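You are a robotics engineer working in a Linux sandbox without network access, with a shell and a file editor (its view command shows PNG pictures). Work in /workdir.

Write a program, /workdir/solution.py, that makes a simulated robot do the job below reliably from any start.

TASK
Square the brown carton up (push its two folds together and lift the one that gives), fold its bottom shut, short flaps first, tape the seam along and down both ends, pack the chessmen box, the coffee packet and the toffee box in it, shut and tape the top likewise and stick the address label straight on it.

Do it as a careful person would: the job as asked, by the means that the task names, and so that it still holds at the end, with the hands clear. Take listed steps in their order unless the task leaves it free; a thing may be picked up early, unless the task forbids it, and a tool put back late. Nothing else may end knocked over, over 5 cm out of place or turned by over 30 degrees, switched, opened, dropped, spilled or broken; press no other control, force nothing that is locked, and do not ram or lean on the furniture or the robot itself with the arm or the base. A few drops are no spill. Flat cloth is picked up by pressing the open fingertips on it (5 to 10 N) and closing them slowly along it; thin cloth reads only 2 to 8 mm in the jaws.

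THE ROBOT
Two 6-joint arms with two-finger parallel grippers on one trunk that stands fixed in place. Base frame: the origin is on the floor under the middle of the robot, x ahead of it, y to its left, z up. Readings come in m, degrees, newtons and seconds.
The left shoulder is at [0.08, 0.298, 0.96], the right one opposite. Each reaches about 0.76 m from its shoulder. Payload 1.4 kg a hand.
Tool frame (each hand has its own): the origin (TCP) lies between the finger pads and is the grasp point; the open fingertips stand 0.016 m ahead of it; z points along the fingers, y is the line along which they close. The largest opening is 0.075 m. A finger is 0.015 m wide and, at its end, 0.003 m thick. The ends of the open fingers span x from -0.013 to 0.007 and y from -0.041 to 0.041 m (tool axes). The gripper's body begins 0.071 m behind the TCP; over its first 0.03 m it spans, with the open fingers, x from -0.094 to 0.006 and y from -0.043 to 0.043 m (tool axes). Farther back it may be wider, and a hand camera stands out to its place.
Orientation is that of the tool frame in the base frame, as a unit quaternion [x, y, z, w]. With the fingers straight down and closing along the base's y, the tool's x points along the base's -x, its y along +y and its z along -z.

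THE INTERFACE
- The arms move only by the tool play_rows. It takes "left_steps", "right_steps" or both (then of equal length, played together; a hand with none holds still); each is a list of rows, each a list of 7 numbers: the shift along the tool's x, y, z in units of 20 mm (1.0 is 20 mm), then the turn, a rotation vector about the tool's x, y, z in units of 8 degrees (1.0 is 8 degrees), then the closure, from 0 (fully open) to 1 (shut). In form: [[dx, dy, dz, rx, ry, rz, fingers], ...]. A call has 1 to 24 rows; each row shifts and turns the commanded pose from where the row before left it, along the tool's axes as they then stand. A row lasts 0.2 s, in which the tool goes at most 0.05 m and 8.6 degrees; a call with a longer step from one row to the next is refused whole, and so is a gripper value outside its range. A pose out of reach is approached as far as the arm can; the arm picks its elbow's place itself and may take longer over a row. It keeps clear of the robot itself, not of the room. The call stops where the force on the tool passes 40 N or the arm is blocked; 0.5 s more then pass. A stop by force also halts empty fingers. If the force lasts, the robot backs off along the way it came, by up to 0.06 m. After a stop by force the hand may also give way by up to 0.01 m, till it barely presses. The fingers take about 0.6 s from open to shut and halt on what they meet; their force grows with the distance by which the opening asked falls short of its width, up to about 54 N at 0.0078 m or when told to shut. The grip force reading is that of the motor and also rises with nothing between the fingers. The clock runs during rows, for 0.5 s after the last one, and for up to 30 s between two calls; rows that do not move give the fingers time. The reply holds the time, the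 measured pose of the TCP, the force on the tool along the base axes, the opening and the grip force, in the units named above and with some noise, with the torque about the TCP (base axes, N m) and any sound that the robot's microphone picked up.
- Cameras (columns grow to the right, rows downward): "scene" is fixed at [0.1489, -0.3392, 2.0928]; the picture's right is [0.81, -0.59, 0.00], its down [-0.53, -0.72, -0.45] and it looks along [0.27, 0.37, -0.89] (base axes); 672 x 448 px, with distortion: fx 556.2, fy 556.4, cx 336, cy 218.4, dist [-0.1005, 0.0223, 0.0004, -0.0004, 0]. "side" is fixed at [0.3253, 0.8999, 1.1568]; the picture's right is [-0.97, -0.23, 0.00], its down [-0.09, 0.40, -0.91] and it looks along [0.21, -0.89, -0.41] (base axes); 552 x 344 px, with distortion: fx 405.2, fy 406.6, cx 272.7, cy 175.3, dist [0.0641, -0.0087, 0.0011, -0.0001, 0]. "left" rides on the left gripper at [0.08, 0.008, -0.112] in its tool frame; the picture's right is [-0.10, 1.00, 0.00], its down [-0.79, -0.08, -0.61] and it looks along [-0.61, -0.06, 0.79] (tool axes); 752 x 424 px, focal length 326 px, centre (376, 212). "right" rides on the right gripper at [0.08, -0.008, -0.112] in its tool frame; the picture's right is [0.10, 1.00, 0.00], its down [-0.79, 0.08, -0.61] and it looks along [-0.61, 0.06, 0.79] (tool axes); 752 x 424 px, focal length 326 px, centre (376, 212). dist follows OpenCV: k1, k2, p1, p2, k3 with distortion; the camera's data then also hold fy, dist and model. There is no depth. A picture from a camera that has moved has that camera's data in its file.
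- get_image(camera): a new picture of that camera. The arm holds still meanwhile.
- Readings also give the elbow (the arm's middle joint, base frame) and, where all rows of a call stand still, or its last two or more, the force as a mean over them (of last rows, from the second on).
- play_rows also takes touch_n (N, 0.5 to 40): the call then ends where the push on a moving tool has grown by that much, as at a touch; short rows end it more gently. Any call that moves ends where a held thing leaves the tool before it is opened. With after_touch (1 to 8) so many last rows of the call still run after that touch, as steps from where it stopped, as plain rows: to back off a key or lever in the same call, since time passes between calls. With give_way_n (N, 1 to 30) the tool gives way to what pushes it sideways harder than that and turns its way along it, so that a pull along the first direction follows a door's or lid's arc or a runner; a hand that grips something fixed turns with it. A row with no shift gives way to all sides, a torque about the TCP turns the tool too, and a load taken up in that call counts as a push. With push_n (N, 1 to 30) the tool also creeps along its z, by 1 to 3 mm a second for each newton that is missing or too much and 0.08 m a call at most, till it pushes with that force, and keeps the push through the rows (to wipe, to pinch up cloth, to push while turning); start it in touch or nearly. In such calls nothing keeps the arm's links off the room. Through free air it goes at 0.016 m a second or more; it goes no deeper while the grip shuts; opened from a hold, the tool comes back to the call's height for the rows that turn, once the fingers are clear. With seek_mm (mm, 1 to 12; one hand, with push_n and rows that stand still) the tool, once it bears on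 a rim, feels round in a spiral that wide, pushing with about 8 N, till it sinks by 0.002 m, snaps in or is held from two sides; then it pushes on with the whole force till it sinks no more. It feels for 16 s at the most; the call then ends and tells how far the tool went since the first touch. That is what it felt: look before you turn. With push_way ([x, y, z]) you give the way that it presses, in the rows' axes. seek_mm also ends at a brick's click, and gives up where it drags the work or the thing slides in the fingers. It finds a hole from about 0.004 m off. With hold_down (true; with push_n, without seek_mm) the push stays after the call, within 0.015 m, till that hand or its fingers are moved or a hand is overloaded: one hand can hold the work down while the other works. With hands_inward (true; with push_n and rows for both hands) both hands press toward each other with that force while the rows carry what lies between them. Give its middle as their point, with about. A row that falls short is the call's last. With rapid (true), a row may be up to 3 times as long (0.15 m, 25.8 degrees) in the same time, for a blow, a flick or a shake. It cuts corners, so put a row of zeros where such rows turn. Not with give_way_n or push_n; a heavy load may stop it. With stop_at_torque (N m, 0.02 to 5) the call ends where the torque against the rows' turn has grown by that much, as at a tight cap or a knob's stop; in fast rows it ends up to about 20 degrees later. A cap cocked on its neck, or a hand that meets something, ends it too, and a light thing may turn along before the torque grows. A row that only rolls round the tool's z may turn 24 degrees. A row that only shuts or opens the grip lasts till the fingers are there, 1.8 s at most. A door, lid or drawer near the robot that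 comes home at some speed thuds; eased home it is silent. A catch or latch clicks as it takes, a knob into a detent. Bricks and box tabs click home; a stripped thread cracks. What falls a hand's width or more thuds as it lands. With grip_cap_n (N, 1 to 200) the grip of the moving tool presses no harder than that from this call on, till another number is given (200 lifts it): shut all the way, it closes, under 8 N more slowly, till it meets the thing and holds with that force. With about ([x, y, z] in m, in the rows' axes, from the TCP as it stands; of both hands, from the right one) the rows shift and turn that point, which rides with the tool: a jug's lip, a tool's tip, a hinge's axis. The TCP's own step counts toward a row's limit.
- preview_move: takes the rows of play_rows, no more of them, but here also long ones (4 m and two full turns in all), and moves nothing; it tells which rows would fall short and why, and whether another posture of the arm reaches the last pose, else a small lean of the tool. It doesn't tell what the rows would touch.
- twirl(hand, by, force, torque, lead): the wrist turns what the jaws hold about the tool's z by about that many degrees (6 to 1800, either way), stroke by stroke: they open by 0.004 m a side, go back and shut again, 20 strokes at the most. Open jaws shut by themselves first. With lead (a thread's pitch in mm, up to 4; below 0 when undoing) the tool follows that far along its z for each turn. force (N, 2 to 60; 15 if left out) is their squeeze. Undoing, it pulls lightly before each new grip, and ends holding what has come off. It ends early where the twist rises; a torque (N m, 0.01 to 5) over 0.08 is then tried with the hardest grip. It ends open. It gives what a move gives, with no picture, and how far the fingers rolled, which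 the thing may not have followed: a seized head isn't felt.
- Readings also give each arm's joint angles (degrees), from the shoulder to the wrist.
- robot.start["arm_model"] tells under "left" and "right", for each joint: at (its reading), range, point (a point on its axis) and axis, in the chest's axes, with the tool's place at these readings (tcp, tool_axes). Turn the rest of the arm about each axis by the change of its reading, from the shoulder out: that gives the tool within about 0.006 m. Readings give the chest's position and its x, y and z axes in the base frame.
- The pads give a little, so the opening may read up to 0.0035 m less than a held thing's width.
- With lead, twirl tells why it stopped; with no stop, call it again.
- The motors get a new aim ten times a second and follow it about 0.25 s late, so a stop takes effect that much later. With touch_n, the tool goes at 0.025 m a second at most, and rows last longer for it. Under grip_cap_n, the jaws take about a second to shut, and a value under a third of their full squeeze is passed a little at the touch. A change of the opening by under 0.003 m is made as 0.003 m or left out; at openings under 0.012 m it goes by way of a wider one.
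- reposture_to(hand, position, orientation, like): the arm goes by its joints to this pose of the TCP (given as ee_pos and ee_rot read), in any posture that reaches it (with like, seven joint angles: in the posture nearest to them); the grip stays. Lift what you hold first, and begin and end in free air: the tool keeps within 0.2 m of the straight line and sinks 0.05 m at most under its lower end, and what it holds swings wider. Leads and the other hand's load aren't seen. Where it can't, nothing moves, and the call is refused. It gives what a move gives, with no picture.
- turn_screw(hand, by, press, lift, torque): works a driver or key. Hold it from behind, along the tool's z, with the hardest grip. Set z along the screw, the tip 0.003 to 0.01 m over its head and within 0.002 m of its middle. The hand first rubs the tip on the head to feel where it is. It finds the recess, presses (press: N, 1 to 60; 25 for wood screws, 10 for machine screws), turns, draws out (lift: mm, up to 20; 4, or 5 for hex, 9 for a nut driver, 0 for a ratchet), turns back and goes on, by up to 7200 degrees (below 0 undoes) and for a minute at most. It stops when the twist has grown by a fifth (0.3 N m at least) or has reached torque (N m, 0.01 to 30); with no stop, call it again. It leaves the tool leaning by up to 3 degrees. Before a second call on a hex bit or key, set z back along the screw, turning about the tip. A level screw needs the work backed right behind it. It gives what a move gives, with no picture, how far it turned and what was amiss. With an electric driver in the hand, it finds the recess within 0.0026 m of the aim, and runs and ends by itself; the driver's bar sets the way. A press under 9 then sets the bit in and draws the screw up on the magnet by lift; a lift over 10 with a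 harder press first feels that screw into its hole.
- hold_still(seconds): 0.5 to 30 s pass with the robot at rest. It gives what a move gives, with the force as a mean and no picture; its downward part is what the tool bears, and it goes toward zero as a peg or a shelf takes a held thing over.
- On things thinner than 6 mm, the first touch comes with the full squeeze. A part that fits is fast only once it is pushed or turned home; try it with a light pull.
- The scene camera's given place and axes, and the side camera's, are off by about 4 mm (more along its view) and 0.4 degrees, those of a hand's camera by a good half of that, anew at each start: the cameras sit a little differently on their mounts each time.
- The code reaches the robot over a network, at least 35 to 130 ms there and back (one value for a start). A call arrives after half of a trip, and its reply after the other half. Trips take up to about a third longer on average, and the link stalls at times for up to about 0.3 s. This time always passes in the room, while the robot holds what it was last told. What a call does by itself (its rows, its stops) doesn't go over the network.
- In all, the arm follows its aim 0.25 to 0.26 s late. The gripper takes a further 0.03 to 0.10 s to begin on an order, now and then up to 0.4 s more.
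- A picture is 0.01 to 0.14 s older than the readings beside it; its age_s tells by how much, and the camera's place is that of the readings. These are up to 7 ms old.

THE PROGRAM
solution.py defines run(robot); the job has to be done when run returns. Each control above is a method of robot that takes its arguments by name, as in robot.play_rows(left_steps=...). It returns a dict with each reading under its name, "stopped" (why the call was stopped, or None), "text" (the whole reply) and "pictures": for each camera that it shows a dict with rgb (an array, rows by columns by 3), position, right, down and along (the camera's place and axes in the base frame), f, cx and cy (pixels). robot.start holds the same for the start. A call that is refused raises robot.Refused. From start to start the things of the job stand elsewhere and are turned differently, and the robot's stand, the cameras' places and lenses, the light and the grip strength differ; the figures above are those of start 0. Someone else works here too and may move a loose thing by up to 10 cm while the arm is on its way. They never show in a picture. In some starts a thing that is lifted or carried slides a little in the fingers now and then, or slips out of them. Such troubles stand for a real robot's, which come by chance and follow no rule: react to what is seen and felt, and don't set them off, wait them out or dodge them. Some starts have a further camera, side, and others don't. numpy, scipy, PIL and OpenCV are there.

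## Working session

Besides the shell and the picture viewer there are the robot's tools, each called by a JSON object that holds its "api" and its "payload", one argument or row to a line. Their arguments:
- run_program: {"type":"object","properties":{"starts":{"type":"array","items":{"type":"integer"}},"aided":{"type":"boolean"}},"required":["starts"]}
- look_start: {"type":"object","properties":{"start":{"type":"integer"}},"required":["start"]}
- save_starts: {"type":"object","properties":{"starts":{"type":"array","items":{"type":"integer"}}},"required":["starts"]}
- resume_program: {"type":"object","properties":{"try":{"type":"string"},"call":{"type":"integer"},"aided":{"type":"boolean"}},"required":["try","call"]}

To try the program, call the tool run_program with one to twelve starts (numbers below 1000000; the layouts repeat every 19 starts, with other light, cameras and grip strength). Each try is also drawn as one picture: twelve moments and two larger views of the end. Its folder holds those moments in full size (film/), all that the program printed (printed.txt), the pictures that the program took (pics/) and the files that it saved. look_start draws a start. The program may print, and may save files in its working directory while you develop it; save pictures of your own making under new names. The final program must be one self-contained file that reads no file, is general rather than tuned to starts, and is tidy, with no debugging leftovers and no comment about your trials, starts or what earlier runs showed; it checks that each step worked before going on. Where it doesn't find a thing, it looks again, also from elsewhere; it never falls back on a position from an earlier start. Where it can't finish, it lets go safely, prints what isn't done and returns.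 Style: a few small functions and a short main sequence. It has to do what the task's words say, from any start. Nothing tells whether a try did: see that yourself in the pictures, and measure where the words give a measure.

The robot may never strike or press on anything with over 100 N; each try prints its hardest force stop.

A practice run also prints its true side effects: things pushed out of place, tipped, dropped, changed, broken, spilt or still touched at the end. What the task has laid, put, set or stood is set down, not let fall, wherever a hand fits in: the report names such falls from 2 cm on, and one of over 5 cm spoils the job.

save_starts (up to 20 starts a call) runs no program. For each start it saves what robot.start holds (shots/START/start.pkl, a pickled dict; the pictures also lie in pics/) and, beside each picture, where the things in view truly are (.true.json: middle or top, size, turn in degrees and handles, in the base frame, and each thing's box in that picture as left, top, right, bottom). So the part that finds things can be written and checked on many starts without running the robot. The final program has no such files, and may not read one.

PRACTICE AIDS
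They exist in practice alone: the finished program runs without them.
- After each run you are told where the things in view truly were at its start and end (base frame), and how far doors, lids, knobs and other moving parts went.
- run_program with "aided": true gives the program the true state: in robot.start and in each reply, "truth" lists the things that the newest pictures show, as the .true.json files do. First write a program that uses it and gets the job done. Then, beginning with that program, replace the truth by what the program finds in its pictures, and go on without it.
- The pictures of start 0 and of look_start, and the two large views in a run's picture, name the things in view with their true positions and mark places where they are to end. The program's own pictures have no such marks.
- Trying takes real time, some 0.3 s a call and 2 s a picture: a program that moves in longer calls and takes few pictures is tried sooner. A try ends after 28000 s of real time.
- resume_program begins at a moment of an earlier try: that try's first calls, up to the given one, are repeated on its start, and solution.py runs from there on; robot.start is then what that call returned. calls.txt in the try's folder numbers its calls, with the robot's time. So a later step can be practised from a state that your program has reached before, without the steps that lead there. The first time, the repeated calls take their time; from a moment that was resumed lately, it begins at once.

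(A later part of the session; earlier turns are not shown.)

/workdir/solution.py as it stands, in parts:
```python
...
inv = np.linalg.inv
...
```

{"api": "resume_program", "payload": {
  "try": "115_start175",
  "call": 465,
  "aided": true
}}

```text
start 175: the program ran to its end; ended at 780 s after 7 calls; force stops 0; side effects: none; picture: runs/118_start175/film.png
truly, at the start (base frame, m): brown carton middle [0.325, 0.24, 0.742], turned -90.0 degrees; chessmen box middle [0.47, -0.14, 0.761], turned 0.0 degrees; brown carton inside top [0.28, 0.24, 0.818], turned -90.0 degrees; coffee packet middle [0.452, -0.257, 0.76], turned 89.0 degrees; toffee box middle [0.553, -0.035, 0.757], turned 98.0 degrees; address label middle [0.255, -0.205, 0.815], turned -90.0 degrees; brown carton left wall middle [0.325, 0.275, 0.748], turned to 2.0 degrees (shut 90.0, open 0.0); brown carton back wall middle [0.325, 0.09, 0.751], turned to 178.0 degrees (shut 90.0, open 0.0); brown carton front top flap middle [0.414, 0.24, 0.742], turned to 0.0 degrees (shut 90.0, open 0.0); brown carton left top flap middle [0.41, 0.275, 0.748], turned to 0.0 degrees (shut 90.0, open 0.0); brown carton back top flap middle [0.414, 0.09, 0.751], turned to 0.0 degrees (shut 90.0, open 0.0); brown carton front bottom flap middle [0.236, 0.24, 0.742], turned to 0.0 degrees (shut 90.0, open 0.0); brown carton left bottom flap middle [0.24, 0.275, 0.748], turned to 0.0 degrees (shut 90.0, open 0.0); brown carton back bottom flap middle [0.236, 0.09, 0.751], turned to 0.0 degrees (shut 90.0, open 0.0); brown carton right top flap middle [0.41, 0.055, 0.744], turned to -0.0 degrees (shut 90.0, open 0.0); label feeder middle [0.281, -0.205, 0.777], turned -90.0 degrees
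truly, at the end (base frame, m): brown carton middle [0.437, 0.198, 0.792], turned -131.0 degrees; chessmen box middle [0.389, 0.209, 0.768], turned 50.0 degrees; coffee packet middle [0.418, -0.057, 0.76], turned 61.0 degrees; toffee box middle [0.565, -0.16, 0.757], turned 90.0 degrees; address label middle [0.255, -0.205, 0.815], turned -90.0 degrees; brown carton right top flap middle [0.303, 0.163, 0.877], turned to 0.0 degrees (shut 90.0, open 0.0); brown carton front top flap middle [0.436, 0.199, 0.881], turned to 1.3 degrees (shut 90.0, open 0.0); label feeder middle [0.281, -0.205, 0.777], turned -90.0 degrees; brown carton right wall middle [0.303, 0.163, 0.792], turned to 87.4 degrees (shut 90.0, open 0.0); brown carton front bottom flap middle [0.408, 0.223, 0.742], turned to 90.2 degrees (shut 90.0, open 0.0); leaflet middle [0.709, 0.165, 0.873], turned -90.0 degrees; brown carton back top flap middle [0.318, 0.294, 0.881], turned to 1.2 degrees (shut 90.0, open 0.0); brown carton left bottom flap middle [0.427, 0.301, 0.746], turned to 89.9 degrees (shut 90.0, open 0.0); brown carton back wall middle [0.318, 0.295, 0.792], turned to 92.6 degrees (shut 90.0, open 0.0); brown carton left top flap middle [0.451, 0.33, 0.877], turned to 1.2 degrees (shut 90.0, open 0.0); brown carton left wall middle [0.451, 0.33, 0.792], turned to 87.4 degrees (shut 90.0, open 0.0)
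truly, parts that move: brown carton left wall turns from 90 (shut) to 0 (open) degrees: 2 at the start, 2 to 87.4 on the way, 87.4 at the end; brown carton back wall turns from 90 (shut) to 0 (open) degrees: 178 at the start, 92.6 to 178 on the way, 92.6 at the end; brown carton front top flap turns from 90 (shut) to 0 (open) degrees: 0 at the start, 0 to 1.3 on the way, 1.3 at the end; brown carton left top flap turns from 90 (shut) to 0 (open) degrees: 0 at the start, 0 to 1.2 on the way, 1.2 at the end; brown carton back top flap turns from 90 (shut) to 0 (open) degrees: 0 at the start, 0 to 1.2 on the way, 1.2 at the end; brown carton front bottom flap turns from 90 (shut) to 0 (open) degrees: 0 at the start, 0 to 90.2 on the way, 90.2 at the end; brown carton left bottom flap turns from 90 (shut) to 0 (open) degrees: 0 at the start, 0 to 89.9 on the way, 89.9 at the end; brown carton back bottom flap turns from 90 (shut) to 0 (open) degrees: 0 at the start, 0 to 90.2 on the way, 90.2 at the end
16 0.0555 10.1 None
22 0.0552 17.6 None
28 0.0549 27.8 None
34 0.0549 34.7 None
[{'name': 'coffee packet', 'centre': [0.418, -0.057, 0.76], 'size': [0.105, 0.056, 0.04], 'yaw': 61.0, 'tilt': 0, 'foot_top_z': [0.74, 0.78]}]
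```

```bash
cd /workdir; cp old/final_115.py solution.py
```

```text
(no output)
```

```bash
cd /workdir; cat > exp/carry.py <<'EOF'
import numpy as np
from scipy.spatial.transform import Rotation as Rot
CAP = 16
def run(robot):
    R = Rot.from_quat(robot.start["left_ee_rot"]).inv()
    def go(d, n):
        r = robot.play_rows(left_steps=[[*map(float, R.apply(d) / n / 0.02), 0, 0, 0, 1]] * n, grip_cap_n=CAP)
        t = [(t["centre"], t["tilt"]) for t in robot.get_image(camera="left").get("truth", []) if "coffee" in t["name"]]
        print(r["left_ee_pos"], r["left_opening"], r["left_gripper_force"], r["stopped"], t)
    for _ in range(3):
        go(np.array([0, 0, 0.21]), 7)
        go(np.array([-0.05, 0.2, 0]), 7)
        go(np.array([0.05, -0.2, 0]), 7)
        go(np.array([0, 0, -0.21]), 7)
EOF
cp exp/carry.py solution.py
```

```text
(no output)
```

{"api": "resume_program", "payload": {
  "try": "115_start175",
  "call": 465,
  "aided": true
}}

```text
start 175: the program ran to its end; ended at 794 s after 24 calls; force stops 3, the hardest at 47 N; side effects: gift coffee is still touched; picture: runs/119_start175/film.png
truly, at the start (base frame, m): brown carton middle [0.325, 0.24, 0.742], turned -90.0 degrees; chessmen box middle [0.47, -0.14, 0.761], turned 0.0 degrees; brown carton inside top [0.28, 0.24, 0.818], turned -90.0 degrees; coffee packet middle [0.452, -0.257, 0.76], turned 89.0 degrees; toffee box middle [0.553, -0.035, 0.757], turned 98.0 degrees; address label middle [0.255, -0.205, 0.815], turned -90.0 degrees; brown carton left wall middle [0.325, 0.275, 0.748], turned to 2.0 degrees (shut 90.0, open 0.0); brown carton back wall middle [0.325, 0.09, 0.751], turned to 178.0 degrees (shut 90.0, open 0.0); brown carton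 front top flap middle [0.414, 0.24, 0.742], turned to 0.0 degrees (shut 90.0, open 0.0); brown carton left top flap middle [0.41, 0.275, 0.748], turned to 0.0 degrees (shut 90.0, open 0.0); brown carton back top flap middle [0.414, 0.09, 0.751], turned to 0.0 degrees (shut 90.0, open 0.0); brown carton front bottom flap middle [0.236, 0.24, 0.742], turned to 0.0 degrees (shut 90.0, open 0.0); brown carton left bottom flap middle [0.24, 0.275, 0.748], turned to 0.0 degrees (shut 90.0, open 0.0); brown carton back bottom flap middle [0.236, 0.09, 0.751], turned to 0.0 degrees (shut 90.0, open 0.0); brown carton right top flap middle [0.41, 0.055, 0.744], turned to -0.0 degrees (shut 90.0, open 0.0); label feeder middle [0.281, -0.205, 0.777], turned -90.0 degrees
truly, at the end (base frame, m): brown carton middle [0.427, 0.253, 0.792], turned -138.0 degrees; chessmen box middle [0.38, 0.269, 0.768], turned 43.0 degrees; coffee packet middle [0.412, -0.056, 0.761], turned 60.0 degrees; toffee box middle [0.565, -0.16, 0.757], turned 90.0 degrees; address label middle [0.255, -0.205, 0.815], turned -90.0 degrees; label feeder middle [0.281, -0.205, 0.777], turned -90.0 degrees; brown carton right wall middle [0.29, 0.234, 0.792], turned to 87.4 degrees (shut 90.0, open 0.0); brown carton front top flap middle [0.426, 0.254, 0.881], turned to 1.4 degrees (shut 90.0, open 0.0); brown carton front bottom flap middle [0.401, 0.282, 0.742], turned to 90.2 degrees (shut 90.0, open 0.0); brown carton right top flap middle [0.29, 0.234, 0.877], turned to 0.0 degrees (shut 90.0, open 0.0); leaflet middle [0.709, 0.165, 0.873], turned -90.0 degrees; brown carton back bottom flap middle [0.345, 0.335, 0.742], turned to 90.2 degrees (shut 90.0, open 0.0); brown carton left bottom flap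 middle [0.43, 0.356, 0.746], turned to 89.9 degrees (shut 90.0, open 0.0); brown carton back wall middle [0.32, 0.364, 0.792], turned to 92.6 degrees (shut 90.0, open 0.0); brown carton left wall middle [0.457, 0.383, 0.792], turned to 87.4 degrees (shut 90.0, open 0.0); brown carton back top flap middle [0.321, 0.363, 0.881], turned to 1.2 degrees (shut 90.0, open 0.0)
truly, parts that move: brown carton left wall turns from 90 (shut) to 0 (open) degrees: 2 at the start, 2 to 87.4 on the way, 87.4 at the end; brown carton back wall turns from 90 (shut) to 0 (open) degrees: 178 at the start, 92.6 to 178 on the way, 92.6 at the end; brown carton front top flap turns from 90 (shut) to 0 (open) degrees: 0 at the start, 0 to 2.5 on the way, 1.4 at the end; brown carton left top flap turns from 90 (shut) to 0 (open) degrees: 0 at the start, 0 to 1.2 on the way, 1.2 at the end; brown carton back top flap turns from 90 (shut) to 0 (open) degrees: 0 at the start, 0 to 1.2 on the way, 1.2 at the end; brown carton front bottom flap turns from 90 (shut) to 0 (open) degrees: 0 at the start, 0 to 90.2 on the way, 90.2 at the end; brown carton left bottom flap turns from 90 (shut) to 0 (open) degrees: 0 at the start, 0 to 89.9 on the way, 89.9 at the end; brown carton back bottom flap turns from 90 (shut) to 0 (open) degrees: 0 at the start, 0 to 90.2 on the way, 90.2 at the end
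[0.4266, -0.0377, 0.9302] 0.0555 9.8 None [([0.416, -0.056, 0.911], 0)]
[0.3777, 0.159, 0.9242] 0.0555 10.1 None [([0.365, 0.137, 0.908], 1)]
[0.4263, -0.0383, 0.926] 0.0555 10.0 None [([0.415, -0.057, 0.908], 0)]
[0.428, -0.0465, 0.7587] 0.0555 9.6 stopped in row 7 (left hand): the force on the tool passed its limit at 45 N (the readings are from after the stop); the commanded pose is now the measured one [([0.419, -0.062, 0.76], 0)]
[0.4265, -0.0407, 0.9286] 0.0555 9.6 None [([0.416, -0.059, 0.93], 1)]
[0.3786, 0.1586, 0.9255] 0.0555 9.9 None [([0.367, 0.139, 0.929], 1)]
[0.4265, -0.0402, 0.932] 0.0555 9.9 None [([0.415, -0.059, 0.933], 1)]
[0.4258, -0.043, 0.7569] 0.0555 17.3 stopped in row 7 (left hand): the force on the tool passed its limit at 41 N (the readings are from after the stop); the commanded pose is now the measured one [([0.417, -0.059, 0.76], 0)]
[0.4272, -0.036, 0.9228] 0.0552 16.8 None [([0.415, -0.055, 0.923], 1)]
[0.3814, 0.1648, 0.9222] 0.0552 16.0 None [([0.369, 0.144, 0.926], 0)]
[0.4283, -0.037, 0.9244] 0.0552 16.4 None [([0.416, -0.056, 0.926], 0)]
[0.4212, -0.0405, 0.7576] 0.0552 15.9 stopped in row 7 (left hand): the force on the tool passed its limit at 47 N (the readings are from after the stop); the commanded pose is now the measured one [([0.412, -0.056, 0.761], 1)]
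```

```bash
cd /workdir; cp old/final_115.py solution.py; cat runs/119_start175/printed.txt | cut -c1-150
```

```text
[0.4266, -0.0377, 0.9302] 0.0555 9.8 None [([0.416, -0.056, 0.911], 0)]
[0.3777, 0.159, 0.9242] 0.0555 10.1 None [([0.365, 0.137, 0.908], 1)]
[0.4263, -0.0383, 0.926] 0.0555 10.0 None [([0.415, -0.057, 0.908], 0)]
[0.428, -0.0465, 0.7587] 0.0555 9.6 stopped in row 7 (left hand): the force on the tool passed its limit at 45 N (the readings are from after the stop
[0.4265, -0.0407, 0.9286] 0.0555 9.6 None [([0.416, -0.059, 0.93], 1)]
[0.3786, 0.1586, 0.9255] 0.0555 9.9 None [([0.367, 0.139, 0.929], 1)]
[0.4265, -0.0402, 0.932] 0.0555 9.9 None [([0.415, -0.059, 0.933], 1)]
[0.4258, -0.043, 0.7569] 0.0555 17.3 stopped in row 7 (left hand): the force on the tool passed its limit at 41 N (the readings are from after the sto
[0.4272, -0.036, 0.9228] 0.0552 16.8 None [([0.415, -0.055, 0.923], 1)]
[0.3814, 0.1648, 0.9222] 0.0552 16.0 None [([0.369, 0.144, 0.926], 0)]
[0.4283, -0.037, 0.9244] 0.0552 16.4 None [([0.416, -0.056, 0.926], 0)]
[0.4212, -0.0405, 0.7576] 0.0552 15.9 stopped in row 7 (left hand): the force on the tool passed its limit at 47 N (the readings are from after the st
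```

```bash
cd /workdir && ls && cmp solution.py old/final_115.py && echo same && wc -l src/*.py solution.py && diff -r src old/src_115 && echo src_same
```

```text
__pycache__
exp
old
pics
runs
shots
solution.py
src
start0
tools
v
same
   304 src/10_motion.py
   205 src/15_room.py
   170 src/20_vision.py
    72 src/22_carton.py
    26 src/25_gun.py
   187 src/27_look.py
   115 src/30_hand.py
   126 src/35_square.py
   134 src/40_handle.py
   129 src/45_fold.py
   143 src/50_tape.py
   140 src/55_goods.py
   176 src/60_label.py
    55 src/70_places.py
    83 src/80_main.py
   173 src/90_debug.py
  2055 solution.py
  4293 total
src_same
```

```bash
cd /workdir && cat src/30_hand.py src/55_goods.py src/80_main.py
```

```text
def grid(xs, ys, yaws):
    """Poses on the floor's plan; x and y are in centimetres."""
    turns = [turn(Z, yaw) for yaw in yaws]
    return [pose((x / 100, y / 100, 0), R) for x, y, R in product(xs, ys, turns)]


def effort(A, B):
    """A handicap for going from one pose to another."""
    return 3 * np.linalg.norm((A - B)[:2, 3]) + 0.25 * np.linalg.norm((A - B)[:3, :3])


def set_on(thing, T, lift=0.0):
    """The thing in this pose, but at the height where it rests on the table."""
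    return thing.moved(up(T, TABLE + lift - thing.moved(T).boxes()[..., 2].min()))


def footprint(T, *spans):
    """A place on the table, as rectangles around a pose."""
    return Thing(up(T, TABLE - T[2, 3]), [block(x, y, (0, 0.15)) for x, y in spans])


def confirm(b, room, name, views=None):
    """Make sure, with the hand close by, that a thing is still where it was."""
    before = room.things[name]
    if not locate(room, name, views or look(b), [before]):
        room.lost.add(name)
        raise Trouble(f"the {name} is out of sight")
    require(effort(before.pose, room.things[name].pose) < 0.1, f"the {name} has moved")
    return room.things[name]


def clamp(b, hand, width, force=200):
    b.grip(hand, 1, 6, grip_cap_n=force)
    require(0.85 * width - 0.002 < b.opening(hand) < width + 0.006, f"the {hand} hand has no proper grip")
    b.clamped[hand] = b.opening(hand)


def let_go(b, room, hand, gap):
    room.held.pop(hand, None)
    b.load[hand] = (0, Z)
    b.grip(hand, max(0, 1 - gap / 0.075), 3)


def from_above(grip, *poses):
    return [up(T @ grip, z) for T in poses for z in (0.055, 0)]


def reaches(room, hand, grip, T, slack=None):
    """Whether the arm comes down on a good there with its elbow bent; near full stretch its friction reads as a large force."""
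    arm = room.body.arm[hand]
    return all(q[2] > 33 + (arm.slack if slack is None else slack) and margin > 3 for q, margin in map(arm.solve, from_above(grip, T)))


def pick(b, room, hand, name, grip):
    """Take the gun or a good from above and lift it a little. A good that is as wide in the jaws as it should be high lies on its side."""
    weight, force = (2, 16) if name in GOODS else (3, 200)
    b.closure[hand] = 0 if name in GOODS else 0.3
    room.travel(hand, up(room.things[name].pose @ grip, 0.055), keep=0.02, rest=1)
    thing = confirm(b, room, name)
    if name in GOODS and not reaches(room, hand, grip, thing.pose, 0):
        b.arm[hand].slack += 9
        raise Trouble(f"the {name} is harder to reach than it seemed")
    b.move(**{hand: [up(thing.pose @ grip, 0.05), thing.pose @ grip]}, speed=0.07)
    try:
        clamp(b, hand, thing.size[1], force)
    except Trouble:
        if name in GOODS and abs(b.opening(hand) - thing.size[2]) < 0.005:
            room.things[name] = set_on(brick(thing.size[[0, 2, 1]], thing.colour), thing.pose)
        raise
    check(b, room, "gripped")
    room.homes.setdefault(name, thing.pose)
    room.lost.add(name)
    room.held[hand], b.load[hand] = (name, grip), (weight, at(inv(grip), thing.parts.mean((0, 1))))
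    b.move(**{hand: up(thing.pose @ grip, 0.025)}, speed=0.08)


def put(b, room, hand, T):
    name, grip = room.held[hand]
    thing = set_on(room.things[name], T)
    room.travel(hand, up(thing.pose @ grip, 0.025), keep=0.015, speed=0.15)
    b.move(**{hand: thing.pose @ grip}, speed=0.05)
    check(b, room, "put")
    room.things[name] = thing
    let_go(b, room, hand, thing.size[1] + 0.03)
    b.move(**{hand: up(thing.pose @ grip, 0.055)}, speed=0.1)


def pressing(room, name, hand, spot, poses):
    """The hand's poses with the edge of its shut fingers on a spot of a thing in these poses, or None."""
    side, options = 1 if hand == "left" else -1, []
    for azimuth, tilt, facing in product(range(-30, 121, 15), (25, 40, 62) if name in GOODS else (25, 40, 52, 62), (1, -1)):
        R = turn(Z, -side * azimuth) @ turn(Y, -tilt) @ turn(Z, 90 * facing) @ DOWN
        way = [tip(at(T, spot), R, (0, -0.003 * facing, TIP)) for T in poses]
        options.append(({hand: way + [back(way[0], 0.03), back(way[-1], 0.03)]}, tilt / 150 + abs(azimuth - 75) / 300, way))
    return room.choose(options, ("fingers", name), gap=0)


def drag(b, room, name, goal, spots, force, speed=0.06):
    """Slide a thing toward the goal by fingertips on these spots of it, pressed down with this force."""
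    thing, ways = room.things[name], {}
    poses = [blend(thing.pose, goal, s) for s in np.linspace(0, 1, 5)]
    for hand, spot in spots.items():
        ways[hand] = require(pressing(room, name, hand, spot, poses), f"the {name} is out of reach")
        b.closure[hand] = 1
        room.travel(hand, back(ways[hand][0], 0.03), keep=0.02, rest=1)
    confirm(b, room, name)
    room.things[name] = thing.moved(goal)
    b.move(**{h: [w[0], Step(w[0], -force * Z)] for h, w in ways.items()}, speed=0.06)
    b.move(**{h: [Step(B, force * (0.5 * unit((B - A)[:3, 3] + 1e-4 * Z) - Z)) for A, B in zip(w, w[1:])] for h, w in ways.items()}, speed=speed)
    check(b, room, "dragged")
    b.move(**{h: [w[-1], back(w[-1], 0.03)] for h, w in ways.items()}, speed=0.08, rest=1)
    find(b, room, name, *(thing.moved(T) for T in poses[::-1]))
    rest(b, room, *spots)


ANYWHERE = grid(range(24, 65, 4), range(-44, 77, 4), range(0, 180, 30))
ACROSS = (-0.034, 0.029, -0.003)


def unpacked(room):
    return sorted((name for name in GOODS if name in room.things), key=lambda name: room.things[name].pose[0, 3])


def brick_grip(good, azimuth, lean, along=0.0, tilt=0):
    """The tool's pose in a good's frame, with the jaws across its width."""
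    return spun(Z, azimuth) @ pose((along, 0, good.size[2] / 2 - 0.006 - 0.00015 * max(lean, 0)), turn(X, tilt) @ leaning(0, lean))


def grips_on(room, name):
    """The hands and grips, with handicaps, that can take a good where it lies."""
    good = room.things[name]
    grips = [(hand, brick_grip(good, azimuth, lean, -end * (good.size[0] / 2 - 0.025), tilt), 0.4 * end + lean / 400 + abs(tilt) / 30)
             for hand, azimuth, lean, end, tilt in product(HANDS, (0, 180), range(0, 51, 10), (0, 1), (0, -10, 10))]
    grips = [g for g in grips if reaches(room, *g[:2], good.pose)]
    return [(hand, grip, cost) for hand, grip, cost in grips if room.choose([({hand: from_above(grip, good.pose)}, 0, True)], (name,), 0.075)]


def upright(good, azimuth=0):
    """The grip for packing; it is off the middle, so that the good ends clear of the far short flap's sweep."""
    return brick_grip(good, azimuth, -1, good.size[0] / 4)


def packing_grip(room, name, good):
    """The upright grip in which the left hand can take a good, or None."""
    grips = [grip for grip in (upright(good), upright(good, 180)) if reaches(room, "left", grip, good.pose)]
    return room.choose([({"left": from_above(grip, good.pose)}, 0, grip) for grip in grips], (name, "resting"), 0.075, least=0.3)


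def shift(b, room, name, places, wanted):
    """Put a good on one of these places where it is as wanted; tells whether there was one."""
    good = room.things[name]
    places = sorted((up(T, good.pose[2, 3]) for T in places), key=partial(effort, good.pose))
    grips = sorted(grips_on(room, name), key=lambda g: g[2])[:24]
    places = islice((T for T in places if room.spare(good.moved(T), (name,), 0.015) > 0.03 and wanted(good.moved(T))), 60 * bool(grips))
    options = [({hand: from_above(grip, T, good.pose)}, cost + 0.2 * effort(T, good.pose), (hand, grip, T))
               for place in places for T in (place, place @ spun(Z, 180)) for hand, grip, cost in grips]
    chosen = room.choose(options, (name, "resting"), 0.075, lambda option: reaches(room, *option))
    if chosen:
        hand, grip, T = chosen
        pick(b, room, hand, name, grip)
        put(b, room, hand, T)
        find(b, room, name)
        rest(b, room, hand)
    return bool(chosen)


def touches_on(room, name, *poses):
    """The hands, with spots on its top, that can press on a good or the gun where it lies and in these further poses."""
    good = room.things[name]
    middle = good.size[2] / 2 * Z if name in GOODS else ROLL + 0.027 * Z
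    touches = [(hand, middle + along * X) for along, hand in product((0, -0.025, 0.025), HANDS)]
    touches.sort(key=lambda touch: max(0.66, np.linalg.norm((at(good.pose, touch[1]) - room.body.arm[touch[0]].base)[:2])))
    return [(hand, spot) for hand, spot in touches if pressing(room, name, hand, spot, (good.pose, *poses))]


def draw(b, room, name, goal, hand, spot):
    """Drag a thing toward the goal: a good only so far that the creeping fingertip stays on it, and briskly where just the finger's back meets it."""
    start = room.things[name].pose
    flat = name in GOODS and pressing(room, name, hand, spot, (start, goal))[0][2, 2] > -0.7
    limits = (0.04, 0.028) if flat else (0.12, 0.042) if name in GOODS else 1
    drag(b, room, name, blend(start, goal, 1 / max(1, *np.abs((inv(start) @ goal)[:2, 3]) / limits)), {hand: spot}, *((5, 0.2) if flat else (12, 0.06)))


def fetch(b, room, name, wanted):
    """Draw a thing that no hand can grip to where it is as wanted, with a fingertip on its top; tells whether there was a way."""
    good = room.things[name]
    least = min(0.005, room.spare(good, (name,)) - 0.003)
    for T in sorted(grid(range(-24, 13, 2), range(-16, 17, 2), [0]) @ good.pose, key=partial(effort, good.pose)) if touches_on(room, name) else ():
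        way = [blend(good.pose, T, s) for s in (0.25, 0.5, 0.75, 1)]
        spare = [room.spare(good.moved(P), (name,)) for P in way]
        if spare[-1] > 0.025 and min(spare) > least and wanted(good.moved(T)) and (touches := touches_on(room, name, *way)):
            draw(b, room, name, T, *touches[0])
            return True
    return False


def lowered(carton, good, across, floor):
    """The left hand's pose with a good inside the open carton; near a wall it leans away from that."""
    tilt = np.interp(across, (ACROSS[0], 0, ACROSS[1]), (-12, 0, 4.5))
    R = turn(X, tilt) @ turn(Y, -11 * ramp(floor, 0.09, 0.2))
    return carton.pose @ pose((-0.024, across, floor + good.size[2] / 2 + 0.0005 * abs(tilt) - RIM[1]), R) @ upright(good)


def stow(b, room, name):
    """Set a good down in the open carton: the second goes beside the first and the third on top of both."""
    good, count = room.things[name], len(room.packed)
    floor = max(below.size[2] for below in room.packed) if count == 2 else 0
    pick(b, room, "left", name, packing_grip(room, name, good))
    room.travel("left", lowered(room.things["carton"], good, 0, 0.21), keep=0.02, speed=0.15, rest=1)
    inside, over = partial(lowered, confirm(b, room, "carton"), good), max(0.055, floor + 0.03)
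    way = [inside(0, 0.2), inside(0, 0.14), inside(0, 0.09)]
    b.move(left=way, speed=0.08)
    for across in (ACROSS[count], ACROSS[count] + 0.006):
        b.move(left=[inside(across, over), inside(across, floor)], speed=0.05)
        check(b, room, "down")
        if b.lag("left")[2] < 0.012:
            let_go(b, room, "left", good.size[1] + 0.007)
            room.packed.append(room.things.pop(name))
            return b.move(left=[back(b.goal["left"].T, 0.04), *way[::-1]], speed=0.08)
        b.move(left=inside(across, over), speed=0.08)
    b.move(left=way[::-1], speed=0.08)
    raise Trouble(f"the {name} doesn't go down in the carton")


def easy_to_grip(room, name, good):
    return len(grips_on(room.besides(**{name: good}), name)) > 4


def give_way(b, room, name, other):
    """Move the other good away from the line between this one and the middle of the table."""
    line = np.linspace(room.things[name].pose[:3, 3], (0.42, 0, TABLE), 12)

    def away(good):
        return distances(line, good.solid()).min() > 0.12 and easy_to_grip(room, other, good)

    if not grips_on(room, other):
        return fetch(b, room, other, partial(easy_to_grip, room, other))
    return not away(room.things[other]) and shift(b, room, other, ANYWHERE, away)


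def pack(b, room, name):
    """Slide the open carton aside, get a good to where the left hand can take it upright, and stow it."""
    def handy(good, slack=0.01):
        return all(packing_grip(room, name, good.moved(pose((x, y, 0)) @ good.pose)) is not None for x, y in set(product((slack, -slack), repeat=2)))

    for _ in range(20 * (name in room.things)):
        bring(b, room, room.places["packing"].pose)
        if handy(room.things[name], 0):
            return stow(b, room, name)
        require(shift(b, room, name, grid(range(26, 55, 2), range(-6, 31, 2), range(0, 180, 20)), handy)
                or not easy_to_grip(room, name, room.things[name]) and fetch(b, room, name, partial(easy_to_grip, room, name))
                or any(give_way(b, room, name, other) for other in unpacked(room) if other != name), f"the {name} is out of reach")
    require(name not in room.things, f"the {name} doesn't stay where it is put")


def free_hand(b, room, hand):
    """Put back what is carried, let go of the carton and draw the hand back. Only the label stays in hand."""
    if hand in room.held and b.clamped.get(hand):
        put(b, room, hand, room.things[room.held[hand][0]].pose)
    elif hand in b.clamped or b.closure[hand] == 1 and b.opening(hand) > 0.001:
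        let_go(b, room, hand, b.opening(hand) + 0.03)
        b.move(**{hand: back(b.goal[hand].T, 0.04)}, speed=0.08)
    if hand not in room.held:
        rest(b, room, hand)


def free_hands(b, room):
    """Stop pressing and free both hands; one that is stopped backs off and lets the other go first."""
    with suppress(Trouble):
        b.move(**{hand: b.goal[hand].T for hand in HANDS})
    for hand in HANDS * 3:
        try:
            free_hand(b, room, hand)
        except Trouble as trouble:
            print("Trouble:", trouble)
            T = b.goal[hand].T
            with suppress(Trouble):
                b.move(**{hand: pose((0, 0.03 * b.arm[hand].side, 0.015)) @ T if "other arm" in str(trouble) else back(T, 0.035)}, speed=0.18)
    for hand in HANDS:
        free_hand(b, room, hand)


def review(b, room):
    """See where everything is now."""
    views = look(b)
    for name in [name for name in room.things if name in MODELS and not room.held]:
        guesses = postures(room) if name == "carton" else [room.things[name]]
        if not locate(room, name, views, guesses) and name in ("carton", *room.lost):
            find(b, room, name, *guesses)


def with_room(task):
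    def step(b, room):
        make_room(b, room)
        task(b, room)
    return step


def put_gun_back(b, room):
    if effort(room.things["gun"].pose, room.homes["gun"]) > 0.08:
        move_gun(b, room, [room.homes["gun"]])
        rest(b, room, "left")


STEPS = [("find the things", survey), ("plan the work", plan_places), ("lay the carton ready", with_room(slide_flat)), ("square the carton", with_room(square)), ("stand it up", with_room(stand)),
         ("shut and tape the bottom", with_room(seal)), ("lay the carton on its side", with_room(lay)), ("stand it on its bottom", with_room(stand)),
         *((f"pack the {name}", partial(pack, name=name)) for name in GOODS),
         ("shut and tape the top", with_room(seal)), ("stick the label on", address), ("put the tape gun back", put_gun_back)]


def attempt(b, room, step):
    """Do a step from free hands and a fresh look; if something goes wrong, begin it again."""
    for _ in range(6):
        try:
            if room.places:
                free_hands(b, room)
                review(b, room)
            step(b, room)
            return True
        except (Trouble, b.robot.Refused) as trouble:
            print("Trouble:", trouble)
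            troubled(b, room)  # dbg
    return False


def work(b, room, first=0, last=99):
    for k, (text, step) in list(enumerate(STEPS))[first:last + 1]:
        mark(b, room, k, text)
        if not attempt(b, room, step):
            print("Not done:", "; ".join(text for text, _ in STEPS[k:]))
            return attempt(b, room, free_hands)


def run(robot):
    b = Body(robot)
    work(b, Room(b))
```

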